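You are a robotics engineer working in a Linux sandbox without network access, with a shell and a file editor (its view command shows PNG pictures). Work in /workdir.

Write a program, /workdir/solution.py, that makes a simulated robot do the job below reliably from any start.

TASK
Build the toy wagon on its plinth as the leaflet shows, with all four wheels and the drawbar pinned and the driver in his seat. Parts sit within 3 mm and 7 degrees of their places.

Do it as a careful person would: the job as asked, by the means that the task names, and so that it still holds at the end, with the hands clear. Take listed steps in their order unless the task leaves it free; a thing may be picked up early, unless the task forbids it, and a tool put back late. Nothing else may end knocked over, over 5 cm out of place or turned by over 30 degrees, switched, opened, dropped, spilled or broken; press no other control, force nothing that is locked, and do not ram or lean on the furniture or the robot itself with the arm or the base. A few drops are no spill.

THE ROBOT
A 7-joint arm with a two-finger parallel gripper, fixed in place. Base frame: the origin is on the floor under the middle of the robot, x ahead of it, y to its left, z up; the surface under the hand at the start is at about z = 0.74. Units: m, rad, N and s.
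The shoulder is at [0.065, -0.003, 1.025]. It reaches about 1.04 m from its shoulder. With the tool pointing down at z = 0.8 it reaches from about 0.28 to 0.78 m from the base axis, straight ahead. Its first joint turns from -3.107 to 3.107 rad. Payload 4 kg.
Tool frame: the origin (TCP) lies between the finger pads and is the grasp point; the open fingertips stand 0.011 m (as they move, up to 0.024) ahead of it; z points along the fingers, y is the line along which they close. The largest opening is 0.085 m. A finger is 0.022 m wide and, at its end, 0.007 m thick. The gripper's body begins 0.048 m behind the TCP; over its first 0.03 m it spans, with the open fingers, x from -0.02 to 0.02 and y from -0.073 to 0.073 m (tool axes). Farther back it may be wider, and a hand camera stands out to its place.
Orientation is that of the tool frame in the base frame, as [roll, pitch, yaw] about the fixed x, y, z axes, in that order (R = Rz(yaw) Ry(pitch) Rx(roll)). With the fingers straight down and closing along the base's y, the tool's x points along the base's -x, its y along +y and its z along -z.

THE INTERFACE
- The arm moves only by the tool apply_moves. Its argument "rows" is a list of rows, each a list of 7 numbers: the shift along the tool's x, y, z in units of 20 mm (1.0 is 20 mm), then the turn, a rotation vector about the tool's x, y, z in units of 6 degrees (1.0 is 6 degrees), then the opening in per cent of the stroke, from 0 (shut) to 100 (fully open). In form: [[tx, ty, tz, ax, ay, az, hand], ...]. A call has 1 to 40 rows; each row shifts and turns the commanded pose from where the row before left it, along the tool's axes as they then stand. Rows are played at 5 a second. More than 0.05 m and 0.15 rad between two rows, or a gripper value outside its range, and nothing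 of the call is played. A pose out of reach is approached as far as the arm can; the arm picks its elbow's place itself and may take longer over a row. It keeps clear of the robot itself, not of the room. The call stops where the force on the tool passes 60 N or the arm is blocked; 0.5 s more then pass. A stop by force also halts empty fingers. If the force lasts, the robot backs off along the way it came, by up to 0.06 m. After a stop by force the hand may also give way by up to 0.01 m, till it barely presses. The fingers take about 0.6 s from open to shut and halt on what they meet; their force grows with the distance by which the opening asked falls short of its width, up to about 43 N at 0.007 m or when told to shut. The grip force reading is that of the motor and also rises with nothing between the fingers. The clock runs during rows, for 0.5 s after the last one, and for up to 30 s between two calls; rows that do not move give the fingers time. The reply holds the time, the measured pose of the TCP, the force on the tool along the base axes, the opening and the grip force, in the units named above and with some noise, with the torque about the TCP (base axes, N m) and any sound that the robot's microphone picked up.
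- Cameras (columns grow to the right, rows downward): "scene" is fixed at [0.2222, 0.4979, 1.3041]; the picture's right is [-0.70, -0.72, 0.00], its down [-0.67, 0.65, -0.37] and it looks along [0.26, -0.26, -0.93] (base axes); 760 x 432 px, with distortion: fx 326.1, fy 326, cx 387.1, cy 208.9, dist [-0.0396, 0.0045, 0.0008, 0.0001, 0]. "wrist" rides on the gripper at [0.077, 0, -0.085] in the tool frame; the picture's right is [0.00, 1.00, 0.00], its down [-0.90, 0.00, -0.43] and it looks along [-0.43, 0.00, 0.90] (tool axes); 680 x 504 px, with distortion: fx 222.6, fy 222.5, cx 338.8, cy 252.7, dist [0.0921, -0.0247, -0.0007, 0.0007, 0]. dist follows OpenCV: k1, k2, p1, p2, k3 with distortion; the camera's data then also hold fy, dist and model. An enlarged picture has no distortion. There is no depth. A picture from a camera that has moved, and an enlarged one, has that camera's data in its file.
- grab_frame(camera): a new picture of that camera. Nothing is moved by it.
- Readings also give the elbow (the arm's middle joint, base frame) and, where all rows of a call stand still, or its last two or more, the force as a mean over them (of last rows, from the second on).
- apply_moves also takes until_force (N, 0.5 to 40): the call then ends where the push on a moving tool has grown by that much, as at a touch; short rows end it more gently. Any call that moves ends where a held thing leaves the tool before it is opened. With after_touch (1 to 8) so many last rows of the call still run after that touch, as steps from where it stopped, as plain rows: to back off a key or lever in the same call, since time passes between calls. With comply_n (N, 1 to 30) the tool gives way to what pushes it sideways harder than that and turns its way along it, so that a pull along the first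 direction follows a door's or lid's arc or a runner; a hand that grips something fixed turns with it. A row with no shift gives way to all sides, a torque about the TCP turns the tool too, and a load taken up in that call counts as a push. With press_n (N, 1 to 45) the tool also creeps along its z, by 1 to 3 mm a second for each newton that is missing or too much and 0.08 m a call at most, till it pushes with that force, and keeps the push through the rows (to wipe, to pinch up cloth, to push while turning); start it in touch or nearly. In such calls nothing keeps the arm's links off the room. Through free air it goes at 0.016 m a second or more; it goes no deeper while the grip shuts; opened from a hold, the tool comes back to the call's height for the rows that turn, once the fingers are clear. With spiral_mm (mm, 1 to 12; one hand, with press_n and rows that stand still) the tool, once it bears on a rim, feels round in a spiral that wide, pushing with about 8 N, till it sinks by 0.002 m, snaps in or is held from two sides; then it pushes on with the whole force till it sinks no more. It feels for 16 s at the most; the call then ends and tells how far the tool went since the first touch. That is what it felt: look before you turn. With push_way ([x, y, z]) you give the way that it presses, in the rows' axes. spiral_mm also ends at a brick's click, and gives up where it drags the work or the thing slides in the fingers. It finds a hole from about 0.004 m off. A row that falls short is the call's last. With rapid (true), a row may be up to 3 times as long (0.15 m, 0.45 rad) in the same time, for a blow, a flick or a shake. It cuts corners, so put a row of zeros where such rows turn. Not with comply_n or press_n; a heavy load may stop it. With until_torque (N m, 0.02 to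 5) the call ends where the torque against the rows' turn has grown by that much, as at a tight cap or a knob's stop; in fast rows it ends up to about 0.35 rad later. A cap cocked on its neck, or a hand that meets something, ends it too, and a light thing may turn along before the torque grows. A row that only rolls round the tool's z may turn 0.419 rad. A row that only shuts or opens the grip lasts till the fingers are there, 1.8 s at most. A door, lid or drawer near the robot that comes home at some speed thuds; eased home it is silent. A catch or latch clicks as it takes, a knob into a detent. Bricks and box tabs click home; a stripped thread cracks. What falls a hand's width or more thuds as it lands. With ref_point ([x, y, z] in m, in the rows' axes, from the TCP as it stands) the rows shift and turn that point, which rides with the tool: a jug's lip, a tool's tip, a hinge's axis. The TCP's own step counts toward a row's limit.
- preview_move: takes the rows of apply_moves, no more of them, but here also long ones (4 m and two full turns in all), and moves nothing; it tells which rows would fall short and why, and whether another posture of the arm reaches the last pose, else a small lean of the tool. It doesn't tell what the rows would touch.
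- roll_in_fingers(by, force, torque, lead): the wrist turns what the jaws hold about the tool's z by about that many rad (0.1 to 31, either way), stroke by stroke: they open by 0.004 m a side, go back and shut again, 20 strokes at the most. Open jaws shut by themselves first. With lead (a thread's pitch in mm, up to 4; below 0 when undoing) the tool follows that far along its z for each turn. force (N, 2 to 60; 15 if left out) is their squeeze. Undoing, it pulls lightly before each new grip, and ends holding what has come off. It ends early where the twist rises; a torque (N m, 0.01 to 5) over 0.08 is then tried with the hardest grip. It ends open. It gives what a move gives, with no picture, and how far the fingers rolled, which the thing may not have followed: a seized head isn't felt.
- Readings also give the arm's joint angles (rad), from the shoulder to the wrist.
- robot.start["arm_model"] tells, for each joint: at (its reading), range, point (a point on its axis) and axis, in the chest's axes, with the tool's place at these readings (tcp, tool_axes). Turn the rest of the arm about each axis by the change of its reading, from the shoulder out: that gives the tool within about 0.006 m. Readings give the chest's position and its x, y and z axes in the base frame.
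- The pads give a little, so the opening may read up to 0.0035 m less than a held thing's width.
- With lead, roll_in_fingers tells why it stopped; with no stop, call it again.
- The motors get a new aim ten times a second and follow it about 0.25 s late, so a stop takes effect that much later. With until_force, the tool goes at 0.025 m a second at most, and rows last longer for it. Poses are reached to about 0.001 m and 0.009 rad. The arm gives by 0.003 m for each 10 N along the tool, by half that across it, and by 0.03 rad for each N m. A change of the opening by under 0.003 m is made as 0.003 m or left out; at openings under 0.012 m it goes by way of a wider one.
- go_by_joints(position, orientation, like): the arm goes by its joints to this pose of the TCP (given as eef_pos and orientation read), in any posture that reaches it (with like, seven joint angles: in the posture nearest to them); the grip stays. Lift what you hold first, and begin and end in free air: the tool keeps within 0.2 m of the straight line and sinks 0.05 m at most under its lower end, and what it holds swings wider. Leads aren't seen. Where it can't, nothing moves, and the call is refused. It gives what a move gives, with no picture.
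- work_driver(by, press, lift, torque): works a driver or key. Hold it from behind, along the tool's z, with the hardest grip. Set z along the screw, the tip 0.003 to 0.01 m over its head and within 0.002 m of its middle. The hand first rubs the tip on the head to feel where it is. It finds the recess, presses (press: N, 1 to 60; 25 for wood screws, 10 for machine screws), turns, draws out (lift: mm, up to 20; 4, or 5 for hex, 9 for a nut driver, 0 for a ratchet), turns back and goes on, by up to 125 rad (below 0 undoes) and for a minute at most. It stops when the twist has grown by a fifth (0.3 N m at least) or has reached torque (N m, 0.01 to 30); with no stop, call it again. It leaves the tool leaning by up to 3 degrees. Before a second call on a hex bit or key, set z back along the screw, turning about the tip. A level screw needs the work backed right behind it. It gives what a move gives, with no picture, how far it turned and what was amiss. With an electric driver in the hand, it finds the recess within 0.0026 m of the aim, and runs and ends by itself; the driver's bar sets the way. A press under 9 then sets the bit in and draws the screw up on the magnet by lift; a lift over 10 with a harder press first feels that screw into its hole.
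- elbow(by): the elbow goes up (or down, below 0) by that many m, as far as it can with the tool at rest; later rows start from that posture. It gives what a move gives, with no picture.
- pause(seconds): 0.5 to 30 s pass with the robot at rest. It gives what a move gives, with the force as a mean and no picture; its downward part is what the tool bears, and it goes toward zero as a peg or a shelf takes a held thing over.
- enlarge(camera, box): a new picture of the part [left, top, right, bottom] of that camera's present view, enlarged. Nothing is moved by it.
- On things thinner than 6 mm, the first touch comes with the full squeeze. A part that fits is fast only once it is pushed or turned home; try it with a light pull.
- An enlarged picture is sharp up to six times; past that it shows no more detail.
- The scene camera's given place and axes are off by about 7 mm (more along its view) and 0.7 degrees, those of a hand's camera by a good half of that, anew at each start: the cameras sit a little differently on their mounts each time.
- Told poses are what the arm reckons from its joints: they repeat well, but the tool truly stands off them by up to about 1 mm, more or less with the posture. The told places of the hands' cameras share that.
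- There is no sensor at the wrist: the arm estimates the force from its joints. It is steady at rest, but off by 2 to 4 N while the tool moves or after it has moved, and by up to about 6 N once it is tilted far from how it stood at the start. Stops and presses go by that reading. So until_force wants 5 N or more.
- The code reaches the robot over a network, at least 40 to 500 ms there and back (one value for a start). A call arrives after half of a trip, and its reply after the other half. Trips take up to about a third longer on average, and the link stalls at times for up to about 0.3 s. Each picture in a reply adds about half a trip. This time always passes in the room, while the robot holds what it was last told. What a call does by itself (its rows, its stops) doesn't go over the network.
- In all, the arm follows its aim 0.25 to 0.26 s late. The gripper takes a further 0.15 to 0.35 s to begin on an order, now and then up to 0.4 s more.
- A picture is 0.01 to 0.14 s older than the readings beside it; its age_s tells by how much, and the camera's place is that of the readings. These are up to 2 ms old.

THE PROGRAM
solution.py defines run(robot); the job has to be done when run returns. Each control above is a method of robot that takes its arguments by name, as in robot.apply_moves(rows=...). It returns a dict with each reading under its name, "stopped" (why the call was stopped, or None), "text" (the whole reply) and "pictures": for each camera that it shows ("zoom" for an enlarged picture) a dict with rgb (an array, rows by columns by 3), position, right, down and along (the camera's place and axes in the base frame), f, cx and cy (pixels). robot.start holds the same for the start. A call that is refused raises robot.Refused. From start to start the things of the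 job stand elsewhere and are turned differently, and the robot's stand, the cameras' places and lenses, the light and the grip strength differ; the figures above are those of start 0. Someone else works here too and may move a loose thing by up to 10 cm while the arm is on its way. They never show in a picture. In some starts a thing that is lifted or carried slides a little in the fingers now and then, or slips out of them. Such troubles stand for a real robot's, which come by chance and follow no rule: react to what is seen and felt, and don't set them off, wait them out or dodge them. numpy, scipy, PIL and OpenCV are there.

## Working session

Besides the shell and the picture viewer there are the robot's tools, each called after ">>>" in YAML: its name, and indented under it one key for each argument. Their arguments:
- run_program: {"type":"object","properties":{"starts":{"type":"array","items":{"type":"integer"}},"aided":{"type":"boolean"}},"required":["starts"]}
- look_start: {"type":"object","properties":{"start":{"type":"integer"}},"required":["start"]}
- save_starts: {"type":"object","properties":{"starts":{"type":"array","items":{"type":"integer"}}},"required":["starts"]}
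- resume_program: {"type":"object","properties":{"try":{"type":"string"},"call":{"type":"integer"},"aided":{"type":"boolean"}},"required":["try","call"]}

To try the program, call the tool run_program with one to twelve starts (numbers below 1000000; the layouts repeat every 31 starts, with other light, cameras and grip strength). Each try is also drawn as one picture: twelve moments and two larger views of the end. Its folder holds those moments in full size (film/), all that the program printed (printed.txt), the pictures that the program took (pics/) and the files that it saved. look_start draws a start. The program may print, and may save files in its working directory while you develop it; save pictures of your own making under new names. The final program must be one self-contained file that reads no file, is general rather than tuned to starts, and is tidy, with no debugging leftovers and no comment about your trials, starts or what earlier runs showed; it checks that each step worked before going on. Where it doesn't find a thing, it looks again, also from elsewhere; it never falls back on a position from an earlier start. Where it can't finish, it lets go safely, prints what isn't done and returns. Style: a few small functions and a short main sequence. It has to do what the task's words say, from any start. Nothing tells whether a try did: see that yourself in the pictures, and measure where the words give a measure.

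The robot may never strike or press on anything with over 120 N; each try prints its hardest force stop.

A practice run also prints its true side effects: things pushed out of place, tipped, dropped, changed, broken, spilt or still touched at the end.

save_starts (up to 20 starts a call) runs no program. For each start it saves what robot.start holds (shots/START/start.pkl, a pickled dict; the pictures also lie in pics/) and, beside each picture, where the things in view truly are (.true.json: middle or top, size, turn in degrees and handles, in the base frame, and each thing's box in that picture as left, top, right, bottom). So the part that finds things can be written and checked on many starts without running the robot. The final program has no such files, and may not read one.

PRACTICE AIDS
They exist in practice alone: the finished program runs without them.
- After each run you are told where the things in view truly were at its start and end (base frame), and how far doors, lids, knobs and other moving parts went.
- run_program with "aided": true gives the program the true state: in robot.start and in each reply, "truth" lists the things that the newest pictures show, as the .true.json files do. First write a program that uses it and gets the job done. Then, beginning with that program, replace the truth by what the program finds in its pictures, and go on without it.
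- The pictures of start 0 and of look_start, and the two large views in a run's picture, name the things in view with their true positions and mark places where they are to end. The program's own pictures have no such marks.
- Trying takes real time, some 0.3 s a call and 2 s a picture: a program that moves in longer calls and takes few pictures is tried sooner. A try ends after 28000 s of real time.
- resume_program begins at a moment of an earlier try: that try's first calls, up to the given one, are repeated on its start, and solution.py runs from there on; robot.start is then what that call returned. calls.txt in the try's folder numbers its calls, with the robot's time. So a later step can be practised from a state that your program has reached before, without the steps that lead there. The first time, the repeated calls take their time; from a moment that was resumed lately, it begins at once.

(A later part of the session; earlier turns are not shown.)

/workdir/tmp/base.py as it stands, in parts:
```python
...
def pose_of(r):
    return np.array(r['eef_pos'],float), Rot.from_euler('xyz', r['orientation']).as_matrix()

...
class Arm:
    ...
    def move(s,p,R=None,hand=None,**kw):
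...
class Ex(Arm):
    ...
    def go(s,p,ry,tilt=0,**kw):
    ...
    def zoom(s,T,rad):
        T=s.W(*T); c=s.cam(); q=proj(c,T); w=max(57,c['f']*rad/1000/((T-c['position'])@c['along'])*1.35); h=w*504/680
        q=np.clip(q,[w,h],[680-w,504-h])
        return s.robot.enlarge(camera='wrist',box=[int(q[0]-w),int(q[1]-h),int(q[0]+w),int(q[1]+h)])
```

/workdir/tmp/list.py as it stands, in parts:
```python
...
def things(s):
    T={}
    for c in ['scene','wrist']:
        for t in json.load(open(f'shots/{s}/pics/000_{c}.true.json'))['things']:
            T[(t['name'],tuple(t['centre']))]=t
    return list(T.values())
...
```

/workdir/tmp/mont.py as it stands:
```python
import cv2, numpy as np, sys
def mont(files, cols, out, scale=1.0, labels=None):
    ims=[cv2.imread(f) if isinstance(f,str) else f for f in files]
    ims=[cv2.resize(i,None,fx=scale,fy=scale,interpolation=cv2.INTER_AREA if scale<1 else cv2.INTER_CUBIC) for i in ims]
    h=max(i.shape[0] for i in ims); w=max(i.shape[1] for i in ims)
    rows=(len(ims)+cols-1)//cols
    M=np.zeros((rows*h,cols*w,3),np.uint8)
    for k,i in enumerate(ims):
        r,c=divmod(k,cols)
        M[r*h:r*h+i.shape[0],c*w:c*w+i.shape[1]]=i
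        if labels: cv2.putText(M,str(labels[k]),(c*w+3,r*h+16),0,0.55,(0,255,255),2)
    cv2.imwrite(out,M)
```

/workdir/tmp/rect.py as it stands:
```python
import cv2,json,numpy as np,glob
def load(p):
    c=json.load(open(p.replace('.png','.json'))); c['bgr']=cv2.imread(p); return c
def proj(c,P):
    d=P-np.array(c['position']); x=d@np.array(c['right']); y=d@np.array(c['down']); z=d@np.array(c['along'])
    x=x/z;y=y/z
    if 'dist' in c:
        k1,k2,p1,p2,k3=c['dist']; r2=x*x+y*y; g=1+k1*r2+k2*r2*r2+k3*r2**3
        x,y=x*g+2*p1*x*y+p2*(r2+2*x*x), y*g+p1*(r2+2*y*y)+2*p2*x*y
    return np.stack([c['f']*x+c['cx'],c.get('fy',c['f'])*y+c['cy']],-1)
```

View /workdir/tmp/a.png

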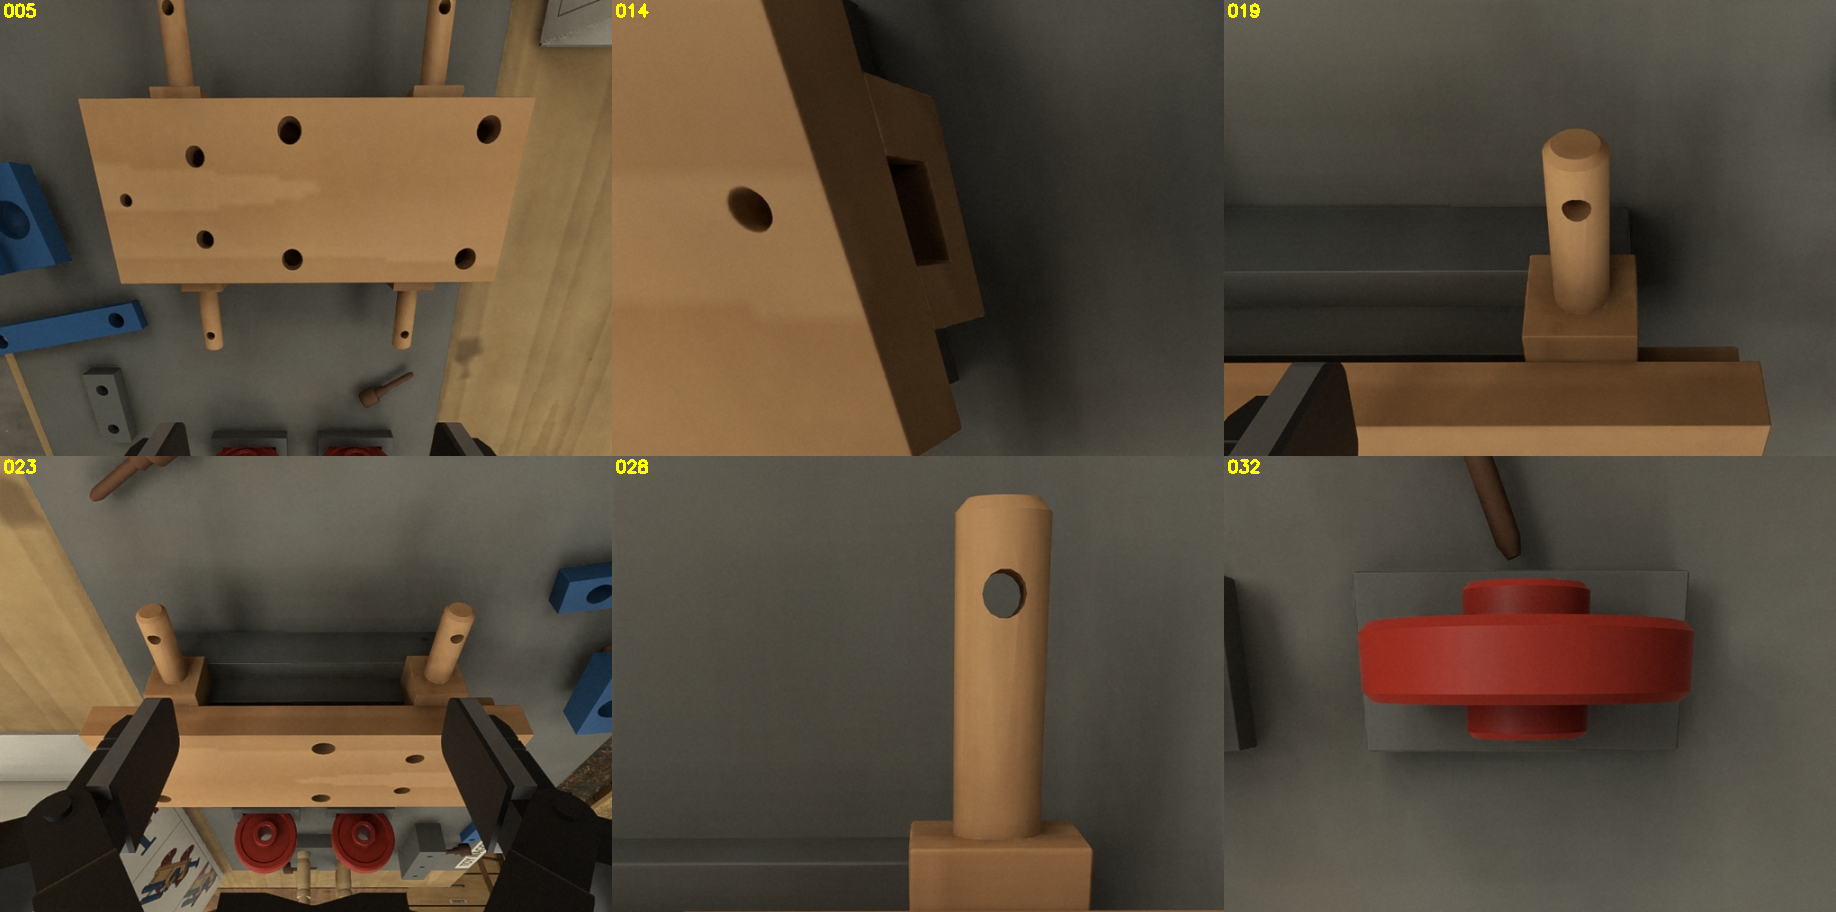

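View /workdir/tmp/b.png

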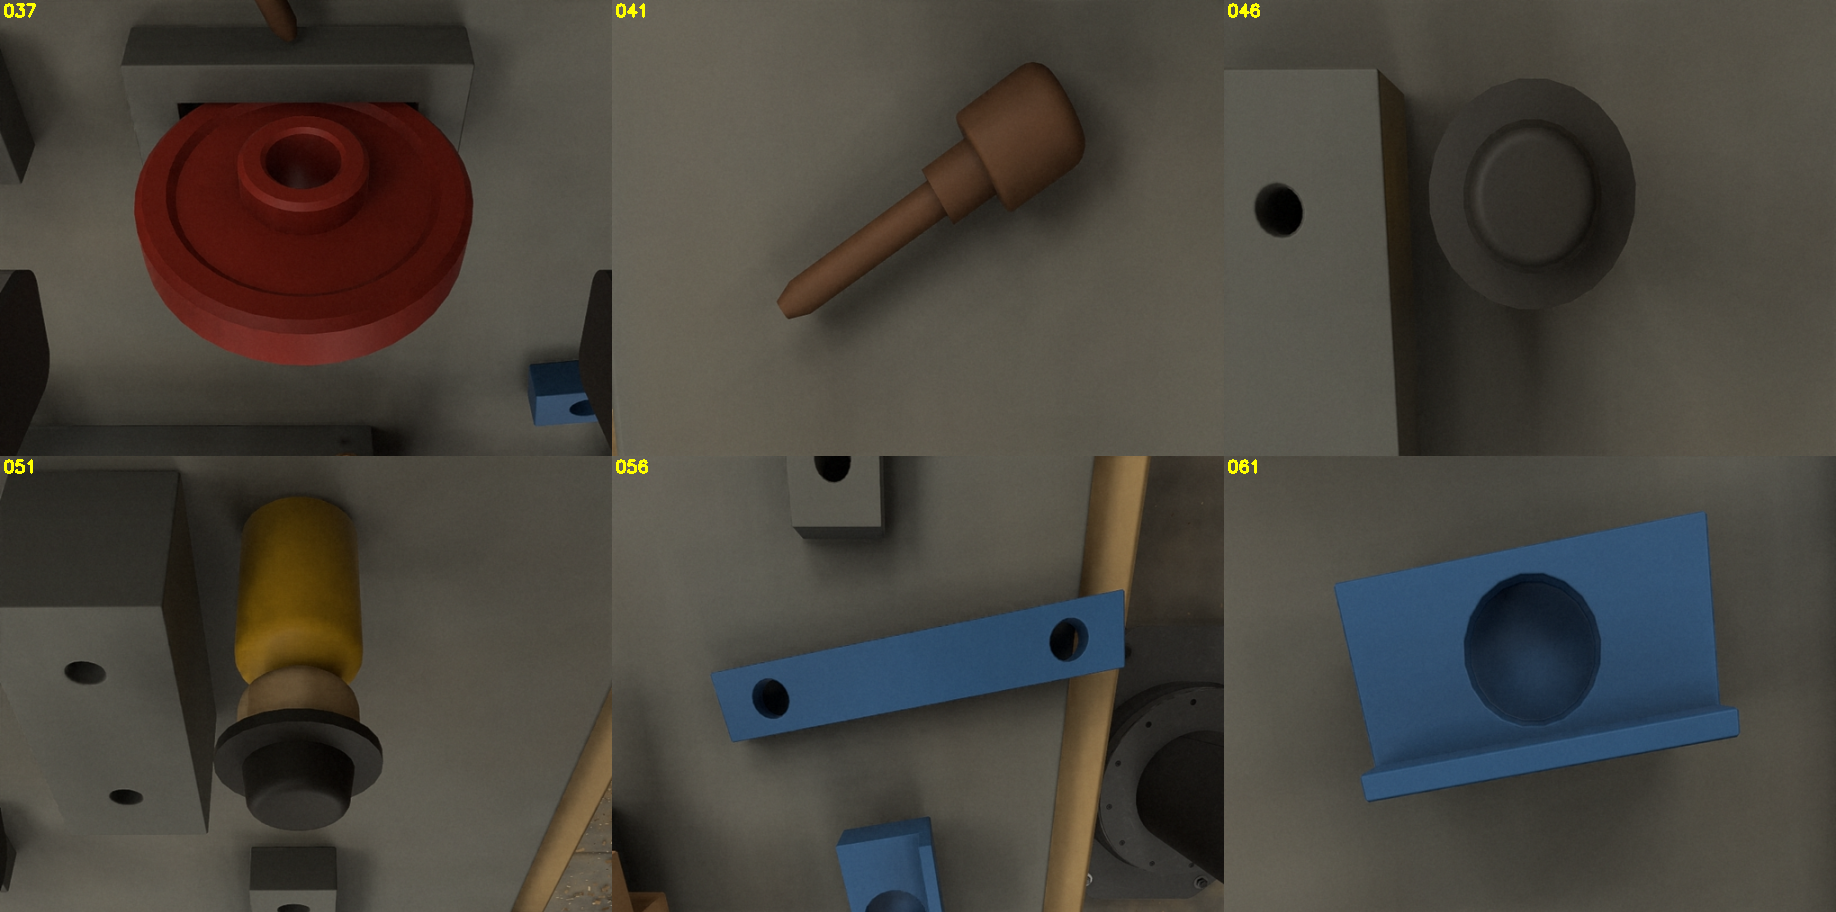

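View /workdir/tmp/c.png

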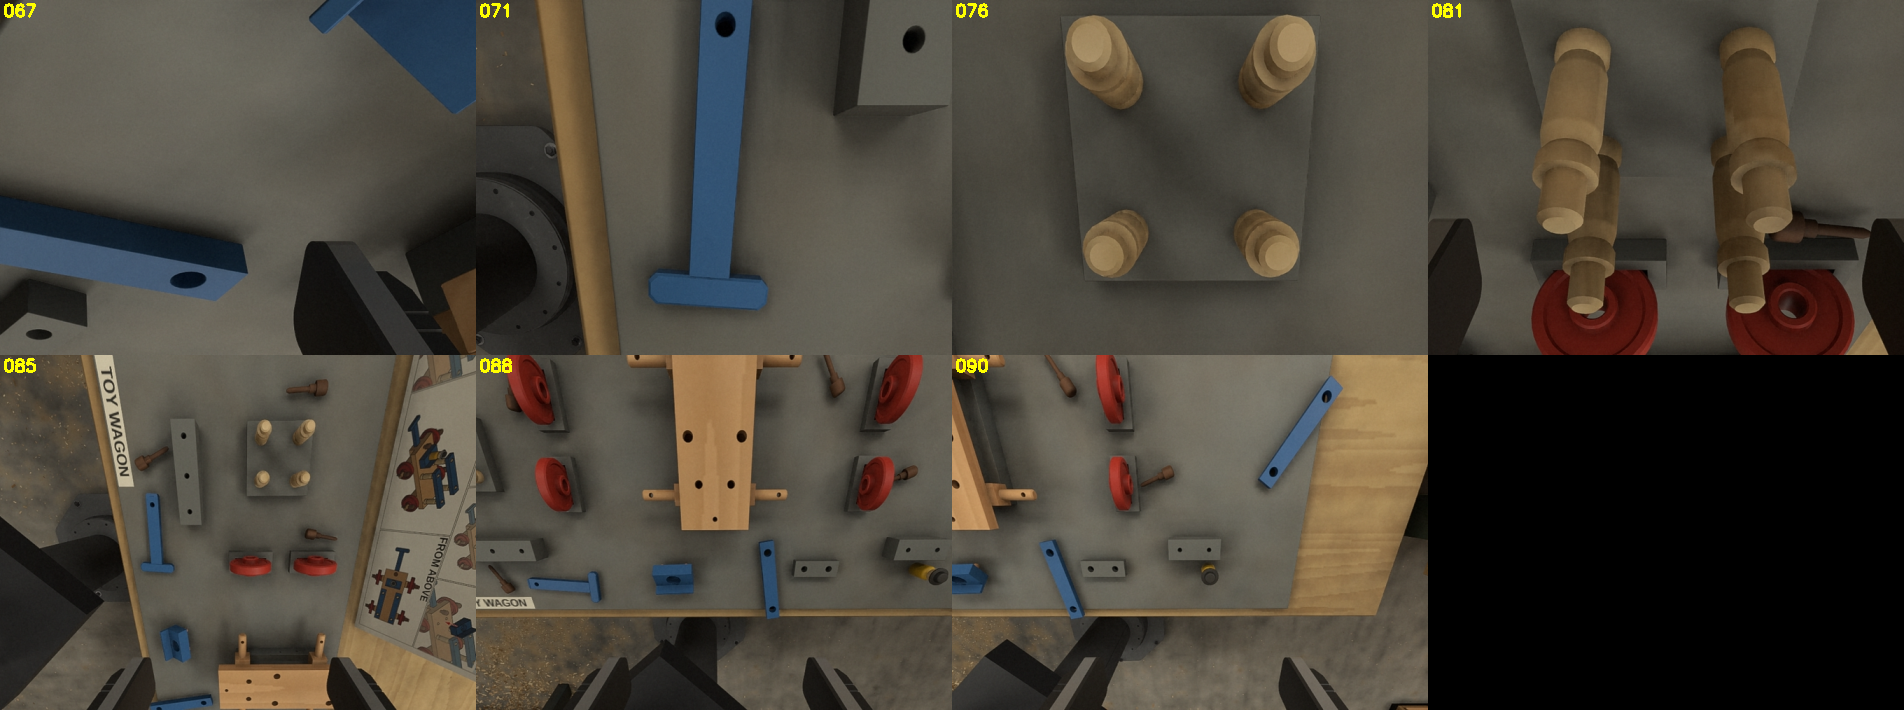

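```bash
cd /workdir && cat > tmp/cal0.py <<'E'
import sys; sys.path.insert(0,'tmp')
from rect import *
from scipy.optimize import least_squares
from scipy.spatial.transform import Rotation as Rot
import pickle
fs=sorted(glob.glob('runs/006_start20/pics/*zoom.png'))
C=[load(f) for f in fs]
def mk(c,x):
    A=np.column_stack([c['right'],c['down'],c['along']]); d=dict(c)
    d['position']=np.array(c['position'])+A@x[:3]/1000; A=A@Rot.from_rotvec(x[3:6]/1000).as_matrix()
    d['right'],d['down'],d['along']=A.T; d['f']=c['f']*(1+x[6]/1000); return d
def W(x,P): return (Rot.from_rotvec([0,0,x[2]]).apply(P)+[x[0],x[1],0])/1000
H0=np.array([[-80,0],[-50,20],[-50,-20],[-5,29],[-5,-29],[80,29],[80,-29]],float)
obs=[]
for k in (0,1,2,3,6):
    c=C[k]; g=cv2.cvtColor(c['bgr'],cv2.COLOR_BGR2GRAY).astype(float)
    bg=cv2.medianBlur(g.astype(np.uint8),61); m=((g<0.62*bg)&(bg>100)).astype(np.uint8)
    n,l,st,ce=cv2.connectedComponentsWithStats(m)
    for j,h in enumerate(H0):
        q=proj(c,W([459,388.4,np.radians(47.6)],np.array([*h,815]))); d=np.linalg.norm(ce-q,axis=1); d[st[:,4]<40]=1e9; i=d.argmin()
        if d[i]<35 and (k<6 or j<5): obs.append((k,j,ce[i]))
print(len(obs))
def res(x):
    H=x[10:].reshape(7,2); r=[proj(mk(C[k],x),W(x[7:10],np.array([*H[j],815])))-q for k,j,q in obs]
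    return np.r_[np.ravel(r),x[:3]/20,x[3:6]/20,x[6]/10,H[5,0]+H[6,0]-160,H[:,1].sum(),H[5,1]+H[6,1]-H[1,1]-H[2,1]]
s=least_squares(res,np.r_[np.zeros(7),459,388.4,np.radians(47.6),H0.ravel()],loss='soft_l1',f_scale=0.5)
np.set_printoptions(precision=2,suppress=True)
print(s.x[:10],np.degrees(s.x[9])); print(s.x[10:].reshape(7,2)); print(s.fun[:-10].reshape(-1,2).T)
pickle.dump(s.x,open('tmp/cal20.pkl','wb'))
E
python3 tmp/cal0.py
```

```text
29
[  0.54   2.93  -1.2   -1.54  -3.64   3.57   0.68 460.64 390.53   0.83] 47.481564040052035
[[-89.81   0.  ]
 [-53.87  17.99]
 [-53.87 -17.98]
 [ -9.85  28.  ]
 [ -9.87 -28.01]
 [ 80.03  28.01]
 [ 79.97 -28.01]]
[[-0.05  0.03  0.15  0.1   0.43  0.18  0.18  0.22  0.1   0.    0.03 -0.15
   0.01 -0.08 -0.05  0.05  0.03  0.01  0.09 -0.19 -0.12 -0.29 -0.3  -0.17
  -0.04 -0.04 -0.04 -0.01  0.03]
 [-0.31 -0.23 -0.18 -0.08 -0.14 -0.19 -0.07  0.12 -0.    0.19  0.21  0.16
   0.21  0.11  0.06  0.05  0.12  0.27 -0.08 -0.04 -0.07 -0.02  0.04 -0.07
   0.   -0.03 -0.1   0.08  0.05]]
```

```bash
cd /workdir && cat > tmp/meas.py <<'E'
import sys; sys.path.insert(0,'tmp')
from rect import *
from scipy.spatial.transform import Rotation as Rot
import pickle
np.set_printoptions(precision=2,suppress=True,linewidth=160)
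x=pickle.load(open('tmp/cal20.pkl','rb'))
M=Rot.from_rotvec([0,0,x[9]]).as_matrix(); O=np.array([x[7],x[8],0])+M@[-2,0,0]
def cam(n):
    c=load(f'runs/006_start20/pics/{n:03d}_zoom.png')
    A=np.column_stack([c['right'],c['down'],c['along']]); d=dict(c)
    d['position']=M.T@(np.array(c['position'])*1000+A@x[:3]-O); A=M.T@A@Rot.from_rotvec(x[3:6]/1000).as_matrix()
    d['right'],d['down'],d['along']=A.T; d['f']=c['f']*(1+x[6]/1000); return d
def ray(c,q): return c['right']*(q[0]-c['cx'])/c['f']+c['down']*(q[1]-c['cy'])/c['f']+c['along']
def hit(n,q,ax,val,off=(0,0),sc=0.9):
    c=cam(n); q=(np.array(q)-off+0.5)/sc-0.5; r=ray(c,q); return c['position']+r*(val-c['position'][ax])/r[ax]
if __name__=='__main__':
    print('deck',[hit(5,q,2,815) for q in [(79,99),(535,97),(494,280),(121,283)]])
    print('axle hole r',hit(28,(1004,593),2,790,(612,456)),'end',hit(28,(1004,495),2,786,(612,456)),'sides',hit(28,(956,520),2,785,(612,456)),hit(28,(1052,520),2,785,(612,456)))
    for z in (795,799,803):
      print('block top',z,[hit(28,q,2,z,(612,456)) for q in [(909,850),(1092,850)]],[hit(19,q,2,z,(1224,0)) for q in [(1523,338),(1638,338)]])
    for v in (-42,-43,-44,-45):
      print('block face',v,[hit(19,q,1,v,(1224,0)) for q in [(1523,338),(1638,338),(1530,255),(1635,255)]],[hit(28,q,1,v,(612,456)) for q in [(909,850),(1092,850),(914,822),(1075,822)]])
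    print('deck side',[hit(19,q,1,-40,(1224,0)) for q in [(1770,425),(1762,362)]])
    print('axle end',hit(19,(1575,144),1,-88,(1224,0)))
    print('socket',[hit(14,q,0,-100,(612,0)) for q in [(887,156),(924,162),(949,262),(917,265),(864,73),(934,97),(984,315),(936,329),(961,428),(912,455)]])
    print('socket',[hit(14,q,0,-98,(612,0)) for q in [(887,156),(924,162),(949,262),(917,265),(864,73),(934,97),(984,315),(936,329)]])
    print('plinth',[hit(23,q,2,775,(0,456)) for q in [(210,663),(405,663)]],[hit(23,q,2,752,(0,456)) for q in [(185,633),(436,633)]],[hit(19,q,2,775,(1224,0)) for q in [(1224,272),(1530,270)]],[hit(19,q,2,752,(1224,0)) for q in [(1224,206),(1628,209)]])
    print('wheel stand', [[hit(32,q,2,z,(1224,456)) for q in [(1355,573),(1689,571),(1678,750),(1369,750)]] for z in (764,)],[hit(37,q,2,764) for q in [(122,66),(473,65),(178,103),(418,103)]],[hit(37,q,2,752) for q in [(131,27),(466,27)]])
    print('rail',[hit(56,q,2,763,(612,456)) for q in [(712,675),(1123,590),(1124,666),(733,741),(771,698),(1069,639)]])
    print('mat edge',[hit(56,q,2,752,(612,456)) for q in [(1093,458),(1044,908)]],'table',[hit(56,q,2,740,(612,456)) for q in [(1150,458),(1088,908)]])
    for z in (778,780,782): print('seat',z,[hit(61,q,2,z,(1224,456)) for q in [(1336,585),(1705,513),(1719,707),(1375,773),(1532,648),(1465,650),(1601,648)]])
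    print('seat back',[hit(61,q,2,794,(1224,456)) for q in [(1362,776),(1738,708),(1739,736),(1368,800)]])
    print('stake block',[hit(76,q,2,772,(952,0),0.7) for q in [(1060,17),(1319,16),(1298,280),(1085,280)]],'tops',[hit(76,q,2,823,(952,0),0.7) for q in [(1090,45),(1295,44),(1277,257),(1102,257)]])
    print('drawbar',[hit(71,q,2,762,(476,0),0.7) for q in [(725,24),(700,2),(751,2),(690,276),(729,277),(650,280),(649,298),(657,305),(760,309),(767,302),(767,285),(760,279)]])
    for z in (780,784): 
      print('left block',z,[hit(85,q,2,z,(0,355),0.7) for q in [(170,419),(195,419),(201,524),(180,524),(183,436),(187,476),(190,511)]])
      print('right block',z,[hit(90,q,2,z,(952,355),0.7) for q in [(1168,540),(1220,540),(1220,560),(1169,560),(1180,550),(1209,550)]], hit(46,(1279,209),2,z,(1224,0)),hit(51,(85,672),2,z,(0,456)),hit(51,(126,797),2,z,(0,456)))
    print('seat block',[hit(90,q,2,770,(952,355),0.7) for q in [(1083,561),(1125,561),(1125,577),(1083,577),(1093,569),(1114,569)]])
    print('mat',[hit(90,q,2,752,(952,355),0.7) for q in [(1287,608),(1333,358)]],[hit(85,q,2,752,(0,355),0.7) for q in [(400,360),(345,640)]],'table',[hit(90,q,2,740,(952,355),0.7) for q in [(1376,615)]],'leaflet',[hit(85,q,2,740,(0,355),0.7) for q in [(416,358),(356,625)]])
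E
python3 tmp/meas.py | sed 's/array//g'
```

```text
deck [([-99.24,  39.6 , 815.  ]), ([ 99.84,  39.66, 815.  ]), ([ 99.7 , -39.14, 815.  ]), ([-99.44, -39.8 , 815.  ])]
axle hole r [-62.64 -77.75 790.  ] end [-62.58 -88.69 786.  ] sides [-56.66 -86.09 785.  ] [-68.77 -86.05 785.  ]
block top 795 [([-50.52, -47.24, 795.  ]), ([-74.87, -47.16, 795.  ])] [([-49.6 , -42.36, 795.  ]), ([-74.29, -42.26, 795.  ])]
block top 799 [([-50.59, -47.92, 799.  ]), ([-74.3 , -47.84, 799.  ])] [([-50.35, -47.51, 799.  ]), ([-74.03, -47.41, 799.  ])]
block top 803 [([-50.65, -48.59, 803.  ]), ([-73.73, -48.52, 803.  ])] [([-51.09, -52.65, 803.  ]), ([-73.78, -52.56, 803.  ])]
block face -42 [([-49.55, -42.  , 794.72]), ([-74.3, -42. , 794.8]), ([-49.27, -42.  , 769.78]), ([-74.34, -42.  , 769.88])] [([-50.  , -42.  , 764.14]), ([-79.18, -42.  , 764.67]), ([-50.47, -42.  , 734.62]), ([-79.94, -42.  , 735.25])]
block face -43 [([-49.69, -43.  , 795.5 ]), ([-74.25, -43.  , 795.58]), ([-49.42, -43.  , 770.75]), ([-74.29, -43.  , 770.85])] [([-50.1 , -43.  , 770.03]), ([-78.34, -43.  , 770.55]), ([-50.55, -43.  , 741.46]), ([-79.09, -43.  , 742.07])]
block face -44 [([-49.84, -44.  , 796.27]), ([-74.2 , -44.  , 796.35]), ([-49.56, -44.  , 771.73]), ([-74.24, -44.  , 771.82])] [([-50.2 , -44.  , 775.93]), ([-77.51, -44.  , 776.42]), ([-50.63, -44.  , 748.29]), ([-78.23, -44.  , 748.89])]
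block face -45 [([-49.98, -45.  , 797.05]), ([-74.15, -45.  , 797.13]), ([-49.71, -45.  , 772.7 ]), ([-74.19, -45.  , 772.8 ])] [([-50.3 , -45.  , 781.82]), ([-76.67, -45.  , 782.3 ]), ([-50.72, -45.  , 755.13]), ([-77.37, -45.  , 755.7 ])]
deck side [([-99.88, -40.  , 815.  ]), ([-100.53,  -40.  ,  799.74])]
axle end [-62.09 -88.   786.98]
socket [([-100.  ,   -9.24,  798.22]), ([-100.  ,   -9.33,  788.05]), ([-100.  ,    7.85,  788.19]), ([-100.  ,    7.81,  798.33]), ([-100.  ,  -20.59,  798.19]), ([-100.  ,  -20.85,  779.44]), ([-100.  ,   19.21,  780.06]), ([-100.  ,   19.23,  797.99]), ([-100.  ,   39.04,  798.8 ]), ([-100.  ,   38.53,  814.46])]
socket [([-98.  ,  -9.56, 795.12]), ([-98.  ,  -9.66, 784.65]), ([-98.  ,   8.04, 784.79]), ([-98.  ,   7.99, 795.23]), ([-98.  , -21.25, 795.09]), ([-98.  , -21.51, 775.79]), ([-98.  ,  19.73, 776.42]), ([-98.  ,  19.75, 794.88])]
plinth [([ 48.68, -41.99, 775.  ]), ([-50.36, -41.57, 775.  ])] [([ 66.8 , -40.86, 752.  ]), ([-71.77, -40.26, 752.  ])] [([ 22.04, -41.95, 775.  ]), ([-49.67, -42.34, 775.  ])] [([ 30.3 , -42.03, 752.  ]), ([-73.06, -40.58, 752.  ])]
wheel stand [[([ -18.17, -210.7 ,  764.  ]), ([ -81.56, -210.8 ,  764.  ]), ([ -81.75, -179.09,  764.  ]), ([ -18.04, -179.31,  764.  ])]] [([ -17.99, -211.06,  764.  ]), ([ -81.11, -211.02,  764.  ]), ([ -26.95, -202.09,  764.  ]), ([ -72.11, -201.9 ,  764.  ])] [([ -17.65, -210.81,  752.  ]), ([ -81.61, -210.54,  752.  ])]
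rail [([-120.15,  -83.35,  763.  ]), ([-239.2 , -104.69,  763.  ]), ([-242.75,  -85.61,  763.  ]), ([-123.43,  -64.58,  763.  ]), ([-137.  ,  -77.01,  763.  ]), ([-225.6 ,  -92.65,  763.  ])]
mat edge [([-229.49, -136.52,  752.  ]), ([-230.13,   -1.86,  752.  ])] table [([-249.11, -139.97,  740.  ]), ([-251.37,    3.6 ,  740.  ])]
seat 778 [([-164.89,   19.05,  778.  ]), ([-156.04,  -36.25,  778.  ]), ([-182.18,  -40.52,  778.  ]), ([-191.83,   15.34,  778.  ]), ([-173.6 ,  -10.68,  778.  ]), ([-173.82,   -0.22,  778.  ]), ([-173.66,  -21.43,  778.  ])]
seat 780 [([-165.06,   18.65,  780.  ]), ([-156.32,  -35.93,  780.  ]), ([-182.12,  -40.14,  780.  ]), ([-191.65,   14.99,  780.  ]), ([-173.65,  -10.69,  780.  ]), ([-173.87,   -0.36,  780.  ]), ([-173.71,  -21.31,  780.  ])]
seat 782 [([-165.22,   18.26,  782.  ]), ([-156.6 ,  -35.62,  782.  ]), ([-182.06,  -39.77,  782.  ]), ([-191.46,   14.64,  782.  ]), ([-173.7,  -10.7,  782. ]), ([-173.91,   -0.51,  782.  ]), ([-173.77,  -21.18,  782.  ])]
seat back [([-190.77,   14.52,  794.  ]), ([-181.86,  -40.28,  794.  ]), ([-185.58,  -40.77,  794.  ]), ([-194.17,   13.92,  794.  ])]
stake block [([-56.68, 360.55, 772.  ]), ([ 19.59, 360.62, 772.  ]), ([ 20.  , 284.23, 772.  ]), ([-56.3 , 284.43, 772.  ])] tops [([-40.29, 344.71, 823.  ]), ([  4.68, 344.79, 823.  ]), ([  3.83, 299.73, 823.  ]), ([-41.13, 299.84, 823.  ])]
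drawbar [([-183.89,  272.6 ,  762.  ]), ([-191.67,  278.03,  762.  ]), ([-175.88,  277.99,  762.  ]), ([-197.22,  193.37,  762.  ]), ([-181.79,  192.92,  762.  ]), ([-213.14,  191.83,  762.  ]), ([-214.05,  184.54,  762.  ]), ([-211.  ,  181.62,  762.  ]), ([-168.97,  179.8 ,  762.  ]), ([-166.25,  182.72,  762.  ]), ([-166.59,  189.68,  762.  ]), ([-169.49,  192.09,  762.  ])]
left block 780 [([-144.63,  360.52,  780.  ]), ([-116.49,  360.41,  780.  ]), ([-117.42,  249.68,  780.  ]), ([-145.05,  249.79,  780.  ]), ([-131.57,  344.76,  780.  ]), ([-130.71,  304.66,  780.  ]), ([-130.51,  265.43,  780.  ])]
right block 780 [([-116.26, -250.04,  780.  ]), ([-116.41, -320.32,  780.  ]), ([-143.29, -321.59,  780.  ]), ([-143.15, -250.32,  780.  ]), ([-129.51, -265.99,  780.  ]), ([-129.59, -305.83,  780.  ])] [-129.02 -305.82  780.  ] [-129.04 -304.53  780.  ] [-128.97 -263.69  780.  ]
left block 784 [([-143.75,  359.58,  784.  ]), ([-115.94,  359.47,  784.  ]), ([-116.86,  250.  ,  784.  ]), ([-144.17,  250.11,  784.  ]), ([-130.85,  344.01,  784.  ]), ([-129.99,  304.36,  784.  ]), ([-129.79,  265.57,  784.  ])]
right block 784 [([-115.72, -250.4 ,  784.  ]), ([-115.86, -319.88,  784.  ]), ([-142.44, -321.14,  784.  ]), ([-142.3 , -250.68,  784.  ]), ([-128.82, -266.16,  784.  ]), ([-128.9 , -305.56,  784.  ])] [-129.86 -305.78  784.  ] [-130.73 -310.08  784.  ] [-130.66 -271.19  784.  ]
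seat block [([-146.45, -125.49,  770.  ]), ([-146.57, -186.  ,  770.  ]), ([-170.16, -183.29,  770.  ]), ([-170.04, -121.07,  770.  ]), ([-158.11, -137.92,  770.  ]), ([-158.17, -168.6 ,  770.  ])]
mat [([-227.81, -438.42,  752.  ]), ([  75.93, -440.89,  752.  ])] [([114.24, 419.21, 752.  ]), ([116.91,  56.63, 752.  ])] table [([-246.09, -597.97,  740.  ])] leaflet [([138.01, 425.31, 740.  ]), ([136.6 ,  79.82, 740.  ])]
```

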